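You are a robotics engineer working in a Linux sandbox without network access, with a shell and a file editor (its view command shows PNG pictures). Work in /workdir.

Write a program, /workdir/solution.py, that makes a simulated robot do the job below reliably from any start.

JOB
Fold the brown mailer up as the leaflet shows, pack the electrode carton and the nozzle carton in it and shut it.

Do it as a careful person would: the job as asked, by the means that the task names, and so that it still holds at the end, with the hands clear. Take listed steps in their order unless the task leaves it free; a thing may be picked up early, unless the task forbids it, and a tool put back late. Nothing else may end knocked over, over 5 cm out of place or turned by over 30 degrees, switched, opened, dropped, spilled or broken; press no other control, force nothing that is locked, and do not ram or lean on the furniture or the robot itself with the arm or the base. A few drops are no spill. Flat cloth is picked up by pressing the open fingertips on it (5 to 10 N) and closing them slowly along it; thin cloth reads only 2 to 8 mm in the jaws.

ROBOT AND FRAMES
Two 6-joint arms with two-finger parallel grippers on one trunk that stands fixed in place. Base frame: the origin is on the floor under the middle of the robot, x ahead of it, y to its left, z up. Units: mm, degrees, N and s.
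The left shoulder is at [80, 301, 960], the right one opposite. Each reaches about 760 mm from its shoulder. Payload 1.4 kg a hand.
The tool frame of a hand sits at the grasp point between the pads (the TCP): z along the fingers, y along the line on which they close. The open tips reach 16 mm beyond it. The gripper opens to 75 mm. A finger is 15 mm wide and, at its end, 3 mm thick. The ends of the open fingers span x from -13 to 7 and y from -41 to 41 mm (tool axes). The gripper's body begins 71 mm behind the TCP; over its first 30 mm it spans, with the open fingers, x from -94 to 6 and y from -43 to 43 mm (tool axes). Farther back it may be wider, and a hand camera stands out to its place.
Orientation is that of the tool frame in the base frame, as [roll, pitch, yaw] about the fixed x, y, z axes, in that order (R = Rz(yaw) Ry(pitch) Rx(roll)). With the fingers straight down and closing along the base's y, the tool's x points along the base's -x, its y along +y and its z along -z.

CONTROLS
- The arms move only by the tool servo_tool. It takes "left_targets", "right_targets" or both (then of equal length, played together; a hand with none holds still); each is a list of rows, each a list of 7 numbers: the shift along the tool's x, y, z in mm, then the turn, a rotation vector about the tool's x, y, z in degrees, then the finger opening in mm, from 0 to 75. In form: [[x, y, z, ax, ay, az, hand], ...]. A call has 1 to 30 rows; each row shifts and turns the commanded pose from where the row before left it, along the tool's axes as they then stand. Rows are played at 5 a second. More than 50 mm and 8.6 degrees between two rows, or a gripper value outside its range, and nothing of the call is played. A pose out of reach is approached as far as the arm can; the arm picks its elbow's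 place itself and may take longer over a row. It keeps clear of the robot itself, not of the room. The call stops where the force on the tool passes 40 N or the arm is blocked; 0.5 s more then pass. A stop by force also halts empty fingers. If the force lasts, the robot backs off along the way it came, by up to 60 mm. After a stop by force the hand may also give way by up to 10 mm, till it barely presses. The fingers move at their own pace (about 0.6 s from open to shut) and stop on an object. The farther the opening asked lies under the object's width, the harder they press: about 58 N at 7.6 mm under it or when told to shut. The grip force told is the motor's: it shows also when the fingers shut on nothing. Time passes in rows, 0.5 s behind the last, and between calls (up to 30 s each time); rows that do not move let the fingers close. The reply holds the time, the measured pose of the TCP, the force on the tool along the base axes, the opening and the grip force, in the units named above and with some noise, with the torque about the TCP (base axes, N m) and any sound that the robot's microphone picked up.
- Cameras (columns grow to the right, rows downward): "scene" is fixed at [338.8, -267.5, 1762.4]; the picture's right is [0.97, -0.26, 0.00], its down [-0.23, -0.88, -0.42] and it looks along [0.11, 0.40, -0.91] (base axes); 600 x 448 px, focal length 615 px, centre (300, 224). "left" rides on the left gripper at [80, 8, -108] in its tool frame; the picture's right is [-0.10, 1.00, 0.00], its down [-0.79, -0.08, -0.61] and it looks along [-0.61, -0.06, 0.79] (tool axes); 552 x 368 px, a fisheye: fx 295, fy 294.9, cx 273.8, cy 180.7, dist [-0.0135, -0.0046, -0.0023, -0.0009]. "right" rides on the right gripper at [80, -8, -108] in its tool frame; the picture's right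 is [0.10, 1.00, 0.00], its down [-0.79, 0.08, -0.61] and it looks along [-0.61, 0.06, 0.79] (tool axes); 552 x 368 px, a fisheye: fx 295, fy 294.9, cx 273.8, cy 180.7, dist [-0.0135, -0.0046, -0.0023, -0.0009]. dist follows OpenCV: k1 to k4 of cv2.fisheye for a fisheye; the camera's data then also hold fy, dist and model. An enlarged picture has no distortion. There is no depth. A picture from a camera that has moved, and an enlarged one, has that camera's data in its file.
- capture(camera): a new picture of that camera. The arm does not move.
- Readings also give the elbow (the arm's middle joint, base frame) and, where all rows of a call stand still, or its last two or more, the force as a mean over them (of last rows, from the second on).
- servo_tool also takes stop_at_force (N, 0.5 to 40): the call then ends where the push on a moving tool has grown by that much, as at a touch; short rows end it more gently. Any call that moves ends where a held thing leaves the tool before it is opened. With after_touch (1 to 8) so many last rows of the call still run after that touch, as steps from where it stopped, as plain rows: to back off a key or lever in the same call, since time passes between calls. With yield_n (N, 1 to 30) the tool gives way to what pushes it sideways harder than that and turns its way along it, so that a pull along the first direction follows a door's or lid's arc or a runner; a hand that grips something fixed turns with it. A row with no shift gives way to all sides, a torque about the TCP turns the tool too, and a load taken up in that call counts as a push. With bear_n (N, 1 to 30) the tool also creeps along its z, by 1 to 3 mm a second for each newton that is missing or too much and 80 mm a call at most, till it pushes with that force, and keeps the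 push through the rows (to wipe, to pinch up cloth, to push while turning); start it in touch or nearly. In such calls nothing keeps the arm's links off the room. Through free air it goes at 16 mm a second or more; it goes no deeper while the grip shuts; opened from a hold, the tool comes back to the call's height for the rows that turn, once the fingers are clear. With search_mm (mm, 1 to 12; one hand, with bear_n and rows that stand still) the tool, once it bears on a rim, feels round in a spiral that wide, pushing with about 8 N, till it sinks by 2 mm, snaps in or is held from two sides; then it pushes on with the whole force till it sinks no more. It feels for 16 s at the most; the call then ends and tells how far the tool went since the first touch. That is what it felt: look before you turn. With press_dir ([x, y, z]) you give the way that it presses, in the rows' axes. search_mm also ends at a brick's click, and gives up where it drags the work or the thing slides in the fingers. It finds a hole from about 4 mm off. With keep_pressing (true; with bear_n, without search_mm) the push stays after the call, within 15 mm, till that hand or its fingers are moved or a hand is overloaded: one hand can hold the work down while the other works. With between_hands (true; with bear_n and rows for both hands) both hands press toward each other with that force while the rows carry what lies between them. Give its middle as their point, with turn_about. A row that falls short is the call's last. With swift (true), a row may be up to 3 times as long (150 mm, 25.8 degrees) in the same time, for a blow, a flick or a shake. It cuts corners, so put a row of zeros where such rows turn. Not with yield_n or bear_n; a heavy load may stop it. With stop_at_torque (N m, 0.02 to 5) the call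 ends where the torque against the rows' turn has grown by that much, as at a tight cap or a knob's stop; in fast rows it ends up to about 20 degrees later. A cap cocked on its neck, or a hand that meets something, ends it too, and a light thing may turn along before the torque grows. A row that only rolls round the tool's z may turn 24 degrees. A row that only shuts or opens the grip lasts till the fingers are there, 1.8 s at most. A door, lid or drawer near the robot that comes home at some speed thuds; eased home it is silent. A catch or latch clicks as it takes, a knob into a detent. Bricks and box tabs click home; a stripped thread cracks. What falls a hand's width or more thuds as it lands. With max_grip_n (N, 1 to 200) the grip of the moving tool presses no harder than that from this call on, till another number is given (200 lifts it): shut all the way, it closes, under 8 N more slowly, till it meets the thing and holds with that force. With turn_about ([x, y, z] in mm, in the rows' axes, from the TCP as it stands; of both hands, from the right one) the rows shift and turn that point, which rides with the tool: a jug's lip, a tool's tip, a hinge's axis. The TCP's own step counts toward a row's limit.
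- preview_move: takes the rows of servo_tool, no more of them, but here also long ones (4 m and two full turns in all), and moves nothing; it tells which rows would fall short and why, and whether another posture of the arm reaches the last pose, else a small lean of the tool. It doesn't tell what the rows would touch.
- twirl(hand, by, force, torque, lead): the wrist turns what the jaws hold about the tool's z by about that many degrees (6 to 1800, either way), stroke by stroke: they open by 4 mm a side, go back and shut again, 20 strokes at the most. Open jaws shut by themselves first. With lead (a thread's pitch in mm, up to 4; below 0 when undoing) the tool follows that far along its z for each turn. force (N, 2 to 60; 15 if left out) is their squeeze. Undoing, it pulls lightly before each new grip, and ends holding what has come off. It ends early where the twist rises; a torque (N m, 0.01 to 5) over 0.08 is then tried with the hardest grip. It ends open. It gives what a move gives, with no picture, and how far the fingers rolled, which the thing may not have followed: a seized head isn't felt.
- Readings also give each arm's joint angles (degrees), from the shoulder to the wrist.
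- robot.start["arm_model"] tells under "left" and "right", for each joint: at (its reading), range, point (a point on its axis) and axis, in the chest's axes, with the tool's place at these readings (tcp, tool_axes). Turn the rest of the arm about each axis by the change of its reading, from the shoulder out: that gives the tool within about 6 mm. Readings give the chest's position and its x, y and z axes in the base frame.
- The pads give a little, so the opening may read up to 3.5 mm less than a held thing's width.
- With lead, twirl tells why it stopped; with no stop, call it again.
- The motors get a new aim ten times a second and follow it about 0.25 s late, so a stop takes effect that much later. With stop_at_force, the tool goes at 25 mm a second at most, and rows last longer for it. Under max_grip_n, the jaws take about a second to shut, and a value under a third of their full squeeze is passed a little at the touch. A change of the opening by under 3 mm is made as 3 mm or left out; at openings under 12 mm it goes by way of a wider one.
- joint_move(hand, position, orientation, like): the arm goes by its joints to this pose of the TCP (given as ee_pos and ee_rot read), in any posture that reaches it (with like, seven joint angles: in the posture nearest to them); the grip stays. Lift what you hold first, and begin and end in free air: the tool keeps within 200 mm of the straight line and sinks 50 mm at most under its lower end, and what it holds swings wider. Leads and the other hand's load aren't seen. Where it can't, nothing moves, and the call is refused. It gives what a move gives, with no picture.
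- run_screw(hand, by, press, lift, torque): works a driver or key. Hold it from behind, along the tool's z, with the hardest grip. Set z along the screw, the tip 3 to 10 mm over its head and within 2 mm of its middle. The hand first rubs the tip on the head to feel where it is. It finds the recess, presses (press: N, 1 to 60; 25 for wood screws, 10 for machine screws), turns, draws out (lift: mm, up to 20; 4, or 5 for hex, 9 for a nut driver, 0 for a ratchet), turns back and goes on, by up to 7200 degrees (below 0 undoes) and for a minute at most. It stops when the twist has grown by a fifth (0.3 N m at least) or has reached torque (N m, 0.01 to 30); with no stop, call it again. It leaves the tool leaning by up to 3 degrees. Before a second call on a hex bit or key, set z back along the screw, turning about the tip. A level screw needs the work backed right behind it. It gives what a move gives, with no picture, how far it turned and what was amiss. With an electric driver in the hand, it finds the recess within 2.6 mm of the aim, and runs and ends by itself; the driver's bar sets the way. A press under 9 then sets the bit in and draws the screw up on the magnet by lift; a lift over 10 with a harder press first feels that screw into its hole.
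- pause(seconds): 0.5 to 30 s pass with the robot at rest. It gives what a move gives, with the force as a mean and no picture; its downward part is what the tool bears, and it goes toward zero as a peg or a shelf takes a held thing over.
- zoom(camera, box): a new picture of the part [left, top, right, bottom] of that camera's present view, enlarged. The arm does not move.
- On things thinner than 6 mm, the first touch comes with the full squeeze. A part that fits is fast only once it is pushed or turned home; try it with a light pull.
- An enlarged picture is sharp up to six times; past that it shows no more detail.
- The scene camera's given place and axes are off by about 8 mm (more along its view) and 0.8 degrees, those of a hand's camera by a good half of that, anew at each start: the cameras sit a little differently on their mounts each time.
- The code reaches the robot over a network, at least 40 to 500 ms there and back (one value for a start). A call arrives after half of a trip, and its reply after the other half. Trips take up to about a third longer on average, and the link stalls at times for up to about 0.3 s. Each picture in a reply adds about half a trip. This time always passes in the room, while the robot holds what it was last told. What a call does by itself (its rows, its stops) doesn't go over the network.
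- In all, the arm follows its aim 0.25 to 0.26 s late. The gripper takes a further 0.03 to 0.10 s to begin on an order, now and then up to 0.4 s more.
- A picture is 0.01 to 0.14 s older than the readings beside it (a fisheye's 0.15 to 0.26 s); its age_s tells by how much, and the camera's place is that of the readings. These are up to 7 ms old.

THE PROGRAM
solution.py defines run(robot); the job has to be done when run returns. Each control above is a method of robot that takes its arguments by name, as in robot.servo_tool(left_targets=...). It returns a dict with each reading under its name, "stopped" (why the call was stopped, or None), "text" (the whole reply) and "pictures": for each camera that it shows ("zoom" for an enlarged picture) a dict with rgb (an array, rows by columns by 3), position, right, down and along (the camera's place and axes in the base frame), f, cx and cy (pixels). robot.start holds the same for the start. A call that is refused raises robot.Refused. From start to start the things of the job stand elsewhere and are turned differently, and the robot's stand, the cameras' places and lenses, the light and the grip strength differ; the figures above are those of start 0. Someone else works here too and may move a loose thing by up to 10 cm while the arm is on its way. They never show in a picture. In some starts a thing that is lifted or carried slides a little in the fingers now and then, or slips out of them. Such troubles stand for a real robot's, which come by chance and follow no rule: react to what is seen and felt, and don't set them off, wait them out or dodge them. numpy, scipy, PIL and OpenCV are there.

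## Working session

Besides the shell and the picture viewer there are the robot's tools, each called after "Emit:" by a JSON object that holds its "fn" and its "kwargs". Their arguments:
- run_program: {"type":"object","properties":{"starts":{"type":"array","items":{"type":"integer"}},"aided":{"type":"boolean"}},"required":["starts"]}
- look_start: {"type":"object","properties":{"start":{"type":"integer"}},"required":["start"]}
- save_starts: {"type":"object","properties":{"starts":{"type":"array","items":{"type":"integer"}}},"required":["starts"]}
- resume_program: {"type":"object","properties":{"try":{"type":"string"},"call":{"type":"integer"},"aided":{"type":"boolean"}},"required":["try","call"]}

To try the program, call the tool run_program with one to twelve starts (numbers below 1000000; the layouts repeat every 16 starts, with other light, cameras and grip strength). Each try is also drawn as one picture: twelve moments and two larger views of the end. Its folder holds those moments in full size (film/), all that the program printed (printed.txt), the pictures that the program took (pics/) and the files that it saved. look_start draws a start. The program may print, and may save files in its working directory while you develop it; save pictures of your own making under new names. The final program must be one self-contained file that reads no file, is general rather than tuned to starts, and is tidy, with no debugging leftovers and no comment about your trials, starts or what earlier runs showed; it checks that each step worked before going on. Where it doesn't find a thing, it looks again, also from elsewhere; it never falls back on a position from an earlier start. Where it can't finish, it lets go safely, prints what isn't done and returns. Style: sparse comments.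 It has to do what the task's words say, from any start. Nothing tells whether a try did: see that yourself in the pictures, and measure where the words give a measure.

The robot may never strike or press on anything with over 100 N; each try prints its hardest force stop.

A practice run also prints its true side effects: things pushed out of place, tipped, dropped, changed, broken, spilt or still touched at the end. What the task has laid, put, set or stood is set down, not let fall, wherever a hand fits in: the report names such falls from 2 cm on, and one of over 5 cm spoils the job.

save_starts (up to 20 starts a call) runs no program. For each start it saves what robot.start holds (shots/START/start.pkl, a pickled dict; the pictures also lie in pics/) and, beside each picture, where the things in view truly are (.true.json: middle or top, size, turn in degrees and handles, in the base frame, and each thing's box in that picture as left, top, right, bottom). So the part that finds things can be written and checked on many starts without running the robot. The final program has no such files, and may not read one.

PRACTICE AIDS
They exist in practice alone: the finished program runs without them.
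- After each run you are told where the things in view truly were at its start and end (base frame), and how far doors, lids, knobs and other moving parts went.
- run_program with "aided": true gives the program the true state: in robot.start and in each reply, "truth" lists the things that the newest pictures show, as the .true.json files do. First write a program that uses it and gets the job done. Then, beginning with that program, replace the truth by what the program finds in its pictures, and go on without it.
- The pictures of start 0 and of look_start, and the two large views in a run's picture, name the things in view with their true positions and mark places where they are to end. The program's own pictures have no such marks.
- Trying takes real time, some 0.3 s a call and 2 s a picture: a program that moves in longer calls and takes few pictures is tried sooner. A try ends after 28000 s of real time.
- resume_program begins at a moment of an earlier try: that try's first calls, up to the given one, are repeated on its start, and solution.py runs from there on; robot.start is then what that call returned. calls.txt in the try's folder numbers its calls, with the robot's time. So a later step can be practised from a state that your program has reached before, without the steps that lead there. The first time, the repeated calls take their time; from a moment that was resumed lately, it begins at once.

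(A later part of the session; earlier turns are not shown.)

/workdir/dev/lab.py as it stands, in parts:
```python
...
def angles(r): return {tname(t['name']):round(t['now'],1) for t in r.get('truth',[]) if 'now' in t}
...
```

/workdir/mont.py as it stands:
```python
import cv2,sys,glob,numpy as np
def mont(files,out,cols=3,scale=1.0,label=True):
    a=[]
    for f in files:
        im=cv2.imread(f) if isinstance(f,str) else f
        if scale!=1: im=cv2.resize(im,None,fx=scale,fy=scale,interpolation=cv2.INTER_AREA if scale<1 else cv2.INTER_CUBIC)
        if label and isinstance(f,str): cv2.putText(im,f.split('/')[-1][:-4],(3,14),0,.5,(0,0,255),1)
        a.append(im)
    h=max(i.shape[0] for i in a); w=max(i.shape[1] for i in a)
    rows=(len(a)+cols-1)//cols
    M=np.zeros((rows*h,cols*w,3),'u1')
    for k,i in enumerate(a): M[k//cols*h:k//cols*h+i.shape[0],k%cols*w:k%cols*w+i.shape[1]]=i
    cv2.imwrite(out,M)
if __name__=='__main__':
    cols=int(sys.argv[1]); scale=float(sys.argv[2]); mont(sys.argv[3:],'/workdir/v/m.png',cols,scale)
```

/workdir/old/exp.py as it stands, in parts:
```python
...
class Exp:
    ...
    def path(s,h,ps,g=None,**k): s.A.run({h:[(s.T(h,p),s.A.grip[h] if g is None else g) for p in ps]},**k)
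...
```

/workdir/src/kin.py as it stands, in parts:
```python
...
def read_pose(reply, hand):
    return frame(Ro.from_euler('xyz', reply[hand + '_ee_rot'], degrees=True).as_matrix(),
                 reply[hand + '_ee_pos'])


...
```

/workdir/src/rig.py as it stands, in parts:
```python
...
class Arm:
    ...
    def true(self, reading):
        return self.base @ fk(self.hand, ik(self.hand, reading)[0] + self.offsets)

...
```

Emit:
{"fn": "resume_program", "kwargs": {"try": "058_start14", "call": 259, "aided": true}}

```text
start 14: the program ran to its end; ended at 683 s after 49 calls; force stops 0; side effects: none; picture: runs/059_start14/film.png
truly, at the start (base frame, mm): brown mailer middle [374.0, 60.0, 741.0], turned -86.0 degrees; electrode carton middle [340.0, 415.0, 748.0], turned 61.0 degrees; brown mailer inside top [378.0, 61.0, 743.0], turned -86.0 degrees; nozzle carton middle [440.0, -198.0, 748.0], turned 62.0 degrees; brown mailer left wall top middle [362.0, 211.0, 741.0], turned to -0.0 degrees (shut 90.0, open 0.0); brown mailer left outer wall middle [365.0, 178.0, 741.0], turned to -0.0 degrees (shut 90.0, open 0.0); brown mailer right front ear middle [303.0, -53.0, 741.0], turned to -0.0 degrees (shut 90.0, open 0.0); brown mailer left inner wall middle [360.0, 243.0, 741.0], turned to -0.0 degrees (shut 90.0, open 0.0); brown mailer left front ear middle [286.0, 161.0, 741.0], turned to -0.0 degrees (shut 90.0, open 0.0); brown mailer left back ear middle [445.0, 174.0, 741.0], turned to 0.0 degrees (shut 90.0, open 0.0); brown mailer front wall middle [293.0, 54.0, 741.0], turned to 0.0 degrees (shut 90.0, open 0.0); brown mailer right outer wall middle [383.0, -57.0, 741.0], turned to -0.0 degrees (shut 90.0, open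 0.0); brown mailer right wall top middle [385.0, -90.0, 741.0], turned to -0.0 degrees (shut 90.0, open 0.0); brown mailer right inner wall middle [388.0, -122.0, 741.0], turned to -0.0 degrees (shut 90.0, open 0.0); brown mailer back wall middle [455.0, 67.0, 741.0], turned to -0.0 degrees (shut 90.0, open 0.0); brown mailer left lid wing middle [526.0, 171.0, 741.0], turned to 0.0 degrees (shut 90.0, open 0.0)
truly, at the end (base frame, mm): brown mailer middle [482.0, 16.0, 741.0], turned -92.0 degrees; electrode carton middle [459.0, 13.0, 751.0], turned -86.0 degrees; brown mailer inside top [486.0, 16.0, 743.0], turned -92.0 degrees; nozzle carton middle [504.0, 12.0, 751.0], turned 89.0 degrees; brown mailer left lid wing middle [488.0, 94.0, 827.0], turned to 87.0 degrees (shut 90.0, open 0.0); brown mailer left wall top middle [485.0, 101.0, 800.0], turned to 93.9 degrees (shut 90.0, open 0.0); brown mailer left outer wall middle [485.0, 105.0, 771.0], turned to 89.5 degrees (shut 90.0, open 0.0)
truly, parts that move: brown mailer left wall top turns from 90 (shut) to 0 (open) degrees: -0 at the start, -0 to 94.7 on the way, 93.9 at the end; brown mailer left outer wall turns from 90 (shut) to 0 (open) degrees: -0 at the start, -0 to 89.6 on the way, 89.5 at the end; brown mailer right front ear turns from 90 (shut) to 0 (open) degrees: -0 at the start, -0 to -0 on the way, -0 at the end; brown mailer left inner wall turns from 90 (shut) to 0 (open) degrees: -0 at the start, -0 to 85.4 on the way, 85.4 at the end; brown mailer left front ear turns from 90 (shut) to 0 (open) degrees: -0 at the start, -0 to -0 on the way, -0 at the end; brown mailer left back ear turns from 90 (shut) to 0 (open) degrees: 0 at the start, 0 to 0 on the way, 0 at the end; brown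 mailer front wall turns from 90 (shut) to 0 (open) degrees: 0 at the start, 0 to 90.2 on the way, 90.1 at the end; brown mailer right outer wall turns from 90 (shut) to 0 (open) degrees: -0 at the start, -0 to 89.6 on the way, 89.5 at the end
262 pinch [ 33  47 180] [0 1 2] g1.9/58  
263 hold [ 33  34 177] [ 1 -1 15] g1.9/58 413,5,742/-89/0 tuck=2.3 lid=9.2
265 60 [-98  18 116] [-2  4 -1] g0.0/45 413,5,741/-89/0 Lwing=51.3 tuck=-0.8 lid=11.5
266 top [-50  23 121] [-1 -1  0] g0.0/45 413,6,742/-89/1 Lwing=159.9 lid=12.9
266 top [ 32  30 176] [ 3  0 15] g1.9/59  
268 off [-99  15 117] [ 0 -4  1] g0.0/45 413,6,742/-89/0 Lwing=86.9 lid=11.5
SAVED wing2 270
275 wall [-41 -54  44] [-3 -2  9] g2.4/59 413,6,741/-90/0 tuck=0.8 front=90.1 lid=-1.7
276 bend [ 33  67 177] [0 1 5] g2.2/58  tuck=30.4 lid=-8.9
277 bend [ 32  74 171] [0 1 3] g2.2/58 413,6,741/-89/0 tuck=60.6 lid=-16.8 back=88.0
278 bend [ 33  81 161] [ 1 -1  4] g1.9/58  tuck=84.9 lid=-22.9
279 bend [ 33  86 153] [ 2 -1  3] g1.9/58  tuck=102.1 lid=-26.7 back=87.0
281 back [ 32  51 173] [2 3 0] g1.9/58 413,6,742/-90/0 tuck=62.2 lid=-6.6 back=88.6
286 open [ 33   7 164] [0 1 0] g34.0/0 412,6,741/-90/0 tuck=54.6 lid=7.4 back=90.3 Ltop=94.5
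289 end [ 447 -141  216] [-1 -1 -1] g34.0/0  
SAVED tuck 289
291 half [  6 -37 121] [ 2 -6  6] g56.4/4 422,9,741/-89/0 tuck=-4.0 lid=55.7 Lwing=88.1 Rinner=84.9
292 pinch [  6 -29 114] [-1  1  3] g52.9/3 439,11,741/-89/0 tuck=4.1 lid=59.3 Rtop=94.2 Linner=85.1
293 pinch [  6 -26 111] [0 1 3] g48.1/0 445,11,741/-89/0 tuck=6.3 lid=60.8
294 pinch [  5 -21 109] [-1  1  3] g42.4/1 452,10,741/-90/0 tuck=8.9 lid=62.0
295 pinch [  5 -17 107] [-1  2  1] g35.6/1 458,11,741/-90/0 lid=63.0
297 enter [  4 -20  98] [-1  0  2] g35.6/0  tuck=14.2 lid=66.0
298 enter [  4 -22  92] [0 0 1] g35.4/0  tuck=19.6 lid=67.5
299 open [  6 -29  90] [-2  2  0] g49.4/0  lid=65.8 back=91.3
300 off [  6 -32 140] [ 0  1 -2] g49.4/0  lid=43.5
INTERRUPTED stopped in row 6 (right hand): the held thing left the tool; the commanded pose is now the measured one []
301 shut [  0  -4 130] [1 0 0] g0.0/45 482,16,741/-92/0 tuck=16.9 lid=37.3 Lwing=87.0
303 press [ 10 -38  54] [ 1 -1  0] g0.0/45  
304 off [ 12 -38 101] [ 1  0 -1] g0.0/45  
308 end [ 464 -199  217] [ 0  1 -1] g0.0/45
```

```bash
cd /workdir; python3 - <<'E'
import sys,pickle; sys.path.insert(0,'dev')
from lab import *
fh=open('runs/059_start14/states.pkl','rb')
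while True:
    try: d=pickle.load(fh)
    except EOFError: break
    if d['n'] in (286,287,288,289,290,291): print(d['n'],{k:v for k,v in d['folds'].items() if k in('lid','tuck','back')},{k:v for k,v in angles(d['last']).items() if k in('lid','tuck','back')},(inv(d['pose'])@d['arms']['right'].true(read_pose(d['last'],'right')))[:3,3])
E
ls runs/059_start14/pics; python3 mont.py 3 1.0 $(ls runs/059_start14/pics/*zoom.png | tail -5)
```

```text
286 {'back': 88.6, 'lid': 0, 'tuck': 0} {'tuck': 54.6, 'lid': 7.4, 'back': 90.3} [ 41.1  -6.  167.2]
287 {'back': 88.6, 'lid': 20, 'tuck': 56} {'tuck': 52.2, 'lid': 4.2, 'back': 90.3} [ 72.4 -48.6 182.4]
288 {'back': 88.6, 'lid': 20, 'tuck': 56} {} [ 448.  -138.1  232.5]
289 {'back': 88.6, 'lid': 20, 'tuck': 56} {} [ 448.  -138.1  232.5]
290 {'back': 88.6, 'lid': 20, 'tuck': 56} {'tuck': 52.2, 'lid': 4.2, 'back': 90.3} [ 16.7  22.5 204. ]
291 {'back': 88.6, 'lid': 20, 'tuck': 56} {'tuck': -4.0, 'lid': 55.7, 'back': 90.0} [ 14.6 -34.  134. ]
321_zoom.json
321_zoom.png
329_zoom.json
329_zoom.png
343_zoom.json
343_zoom.png
352_zoom.json
352_zoom.png
360_zoom.json
360_zoom.png
370_zoom.json
370_zoom.png
373_zoom.json
373_zoom.png
```

View /workdir/v/m.png

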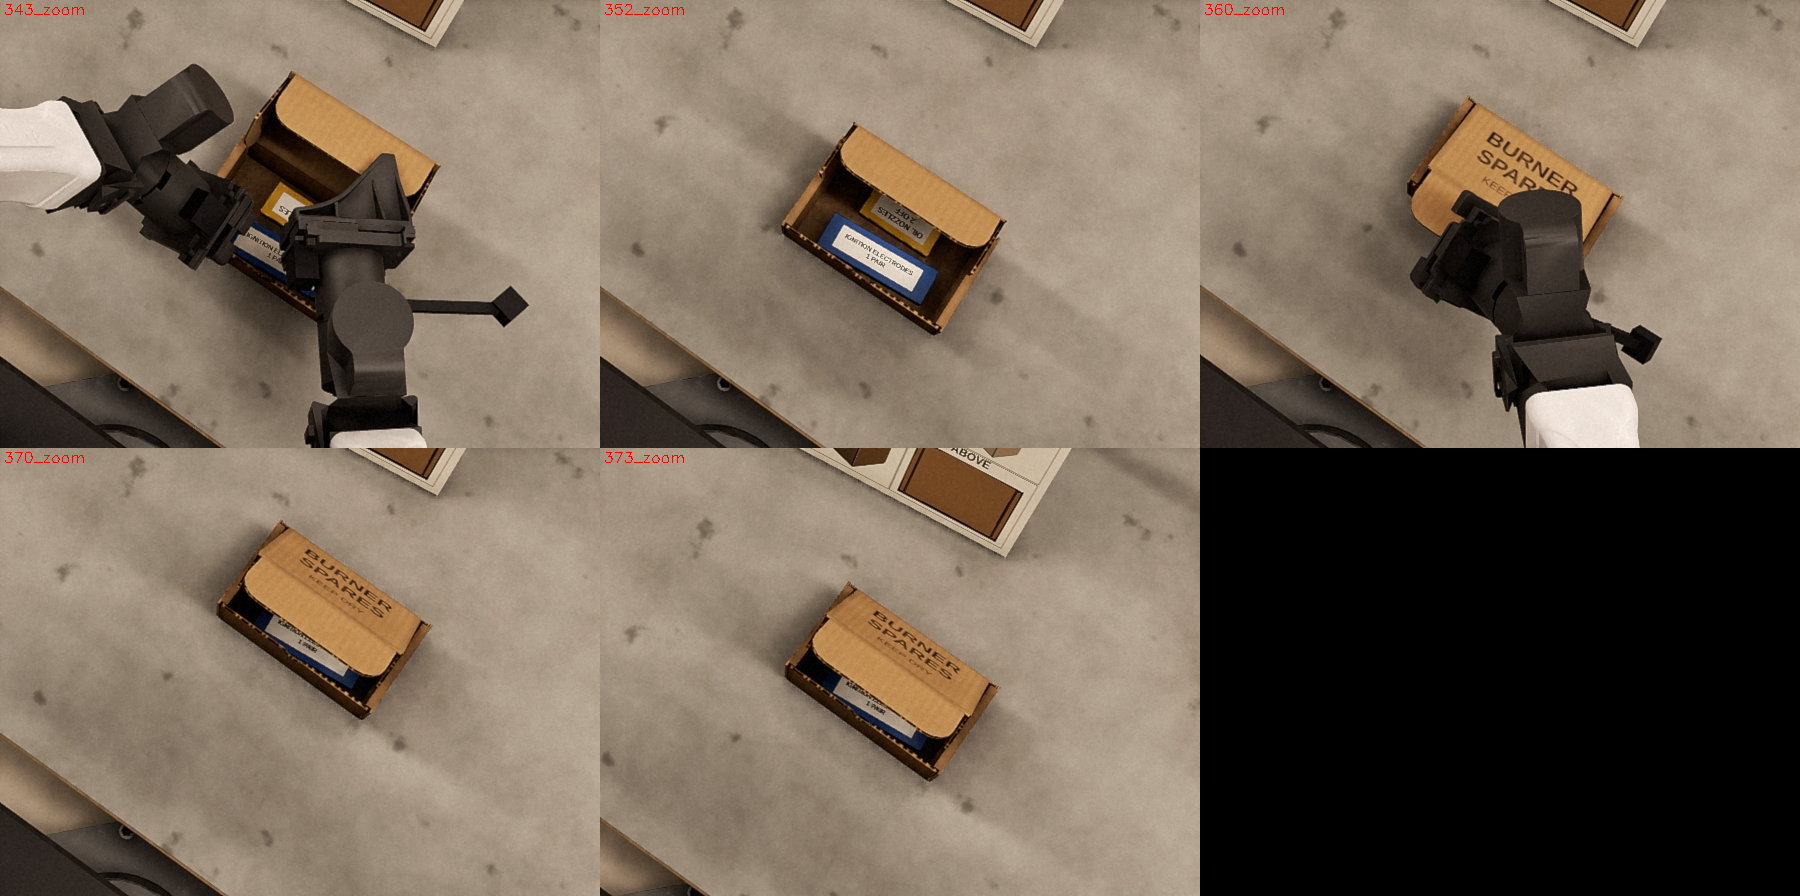

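```bash
cd /workdir; cat solution.py; echo ------; cat dev/lab.py; echo ------; wc -l src/*.py dev/*.py
```

```text
import sys; sys.path.insert(0,'/workdir/dev')
from lab import *
def run(robot):
    J=begin(robot,(58,259)); rig=J.rig; L,R=HANDS
    J.wing(-1); rig.park(L); J.save('wing2')
    J.bend_tuck(1); rig.park(R); J.sync(); J.show('end',R); J.save('tuck')
    if type(robot).__name__=='Fake': J.folds.update(lid=10,tuck=58)
    J.close(1); rig.park(R); J.sync(); rig.robot.pause(seconds=10); J.sync(); J.show('end',R)
------
import sys,pickle,os,glob
sys.path.insert(0,'/workdir/src')
from fold import *
np.set_printoptions(precision=1,suppress=True,linewidth=170)
def tname(n): return n[13:].replace(' wall top',' top').replace(' wall','').replace('lid wing','wing').replace('tuck flap','tuck').replace('lid tuck','tuck').replace('lid flap','tuck')
def angles(r): return {tname(t['name']):round(t['now'],1) for t in r.get('truth',[]) if 'now' in t}
def truepose(r):
    m=[t for t in r.get('truth',[]) if t['name']=='brown mailer']
    return m[0] if m else None
def ab(k): return k.replace('left ','L').replace('right ','R').replace('front ear','fe').replace('back ear','be')
class Count:
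    def __init__(s,robot,n=0): s.r=robot; s.n=n; s.start=robot.start; s.Refused=robot.Refused
    def __getattr__(s,k):
        f=getattr(s.r,k)
        def g(**a):
            r=f(**a); s.n+=1; J=s.__dict__.get('J')
            if J is not None and type(s.r).__name__!='Fake':
                last=r if 'left_ee_pos' in r else J.rig.last
                with open('states.pkl','ab') as fh: pickle.dump(dict(arms=J.rig.arms,pose=J.pose,folds=J.folds,n=s.n,seen=J.seen,last={k:v for k,v in last.items() if k!='pictures'}),fh)
            return r
        return g
class Lab(Folder):
    seen={}
    def show(s,tag,h,off=TIPS):
        r=s.rig.last; m=truepose(r); a=angles(r)
        ch={ab(k):v for k,v in a.items() if abs(v-s.seen.get(k,0))>.9}; s.seen.update({k:v for k,v in a.items() if ab(k) in ch})
        P='' if m is None else '%d,%d,%d/%d/%d'%(*m['centre'],m['yaw'],m['tilt'])
        extra=[f'{k}={v}' for k,v in r.items() if 'sound' in k or 'heard' in k or 'click' in k]
        print(s.rig.robot.n,tag,s.where(h,off).round().astype(int),(s.rig.force(h)@s.pose[:3,:3]).round().astype(int),'g%.1f/%d'%(s.rig.width(h),s.rig.squeeze(h)),P if P!=s.seen.get('P') else '',' '.join(f'{k}={v}' for k,v in ch.items()),*extra); s.seen['P']=P
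    def zoom(s,w=150):
        from cam import View
        u,v=View(s.scene).project(apply(s.pose,(0,20,40))); s.rig.last['truth']=s.rig.robot.zoom(camera='scene',box=[int(u-w),int(v-w*.75),int(u+w),int(v+w*.75)]).get('truth',[])
    def raise_edge(s,h,n,*a): s.pried=n; Folder.raise_edge(s,h,n,*a)
    def tips(s,h,w=60): s.rig.robot.zoom(camera=h,box=[274-w,165-int(w*.67),274+w,165+int(w*.67)])
    def cap(s,h): s.rig.last['truth']=s.rig.robot.capture(camera=h).get('truth',[])
    def sync(s):
        if type(s.rig.robot.r).__name__=='Fake':
            for k in ('front','tuck','left inner','right inner'):
                if k==getattr(s,'pried',None): s.folds[k]=max(s.folds.get(k,0),15)
        s.zoom(); m=truepose(s.rig.last)
        if m:
            ax=[t['axis'] for t in s.rig.last['truth'] if t['name'].endswith('outer wall')]
            yaw=m['yaw']
            if ax: y2=yaw+wrap(np.degrees(np.arctan2(ax[0][1],ax[0][0]))-90-yaw,180); yaw=(yaw+2*y2)/3
            s.pose=planar(*m['centre'][:2],yaw)
        s.folds.update(angles(s.rig.last))
    def save(s,tag):
        pickle.dump(dict(arms=s.rig.arms,pose=s.pose,folds=s.folds,n=s.rig.robot.n,scene=s.scene,seen=s.seen,last={k:v for k,v in s.rig.last.items() if k!='pictures'}),open(tag+'.pkl','wb')); print('SAVED',tag,s.rig.robot.n)
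def begin(robot,state=None,start=14):
    robot=Count(robot,1)
    if isinstance(state,tuple):
        fh=open(glob.glob(f'/workdir/runs/{state[0]:03d}_*')[0]+'/states.pkl','rb')
        while True:
            d=pickle.load(fh)
            if d['n']==state[1]: break
        d['scene']=pickle.load(open(f'/workdir/shots/{start}/start.pkl','rb'))['pictures']['scene']; robot.start=d['last']
    elif state: d=pickle.load(open(state,'rb')); robot.start=d['last']
    J=Lab(Rig(robot)); robot.J=J
    if state:
        J.rig.arms=d['arms']; J.pose=d['pose']; J.folds=d['folds']; robot.n=d['n']; J.scene=d['scene']; J.seen=d['seen']
        if d['last']['stopped']:
            for h in HANDS: J.rig.resync(h)
        if type(robot.r).__name__=='Fake': robot.r.place(J)
    else:
        cal=pickle.load(open(f'/workdir/dev/cal{start}.pkl','rb'))
        for h in HANDS: a=J.rig.arms[h]; a.offsets=cal[h]['dq']; a.base=frame(None,(0,0,3 if h=='right' else 1))@cal[h]['base']; a.mount=cal[h]['mount']
        J.scene=pickle.load(open(f'/workdir/shots/{start}/start.pkl','rb'))['pictures']['scene']; J.pose=planar(374,60,-85.6)
    if type(robot.r).__name__=='Fake': robot.r.J=J
    return J
def carton(J,name):
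    t=[t for t in J.rig.robot.capture(camera='scene').get('truth',[]) if t['name'].startswith(name)]
    if not t: return planar(*{'electrode':(340,415,61),'nozzle':(401,-374,0)}[name])
    print(name,apply(inv(J.pose),t[0]['centre']),t[0]['yaw'],t[0]['tilt'])
    return planar(*t[0]['centre'][:2],t[0]['yaw'])
------
   49 src/cam.py
  453 src/fold.py
  135 src/kin.py
  204 src/rig.py
  152 src/shapes.py
   32 dev/blank.py
   20 dev/calib0.py
   47 dev/dry.py
   34 dev/feas.py
    8 dev/hist.py
    7 dev/hist2.py
   74 dev/lab.py
   11 dev/o_ear.py
    9 dev/o_ear2.py
   20 dev/o_tuck.py
   25 dev/o_wing.py
   11 dev/o_wing2.py
    8 dev/o_wing3.py
   19 dev/opt.py
   54 dev/t_cal.py
   29 dev/t_cal2.py
 1401 total
```

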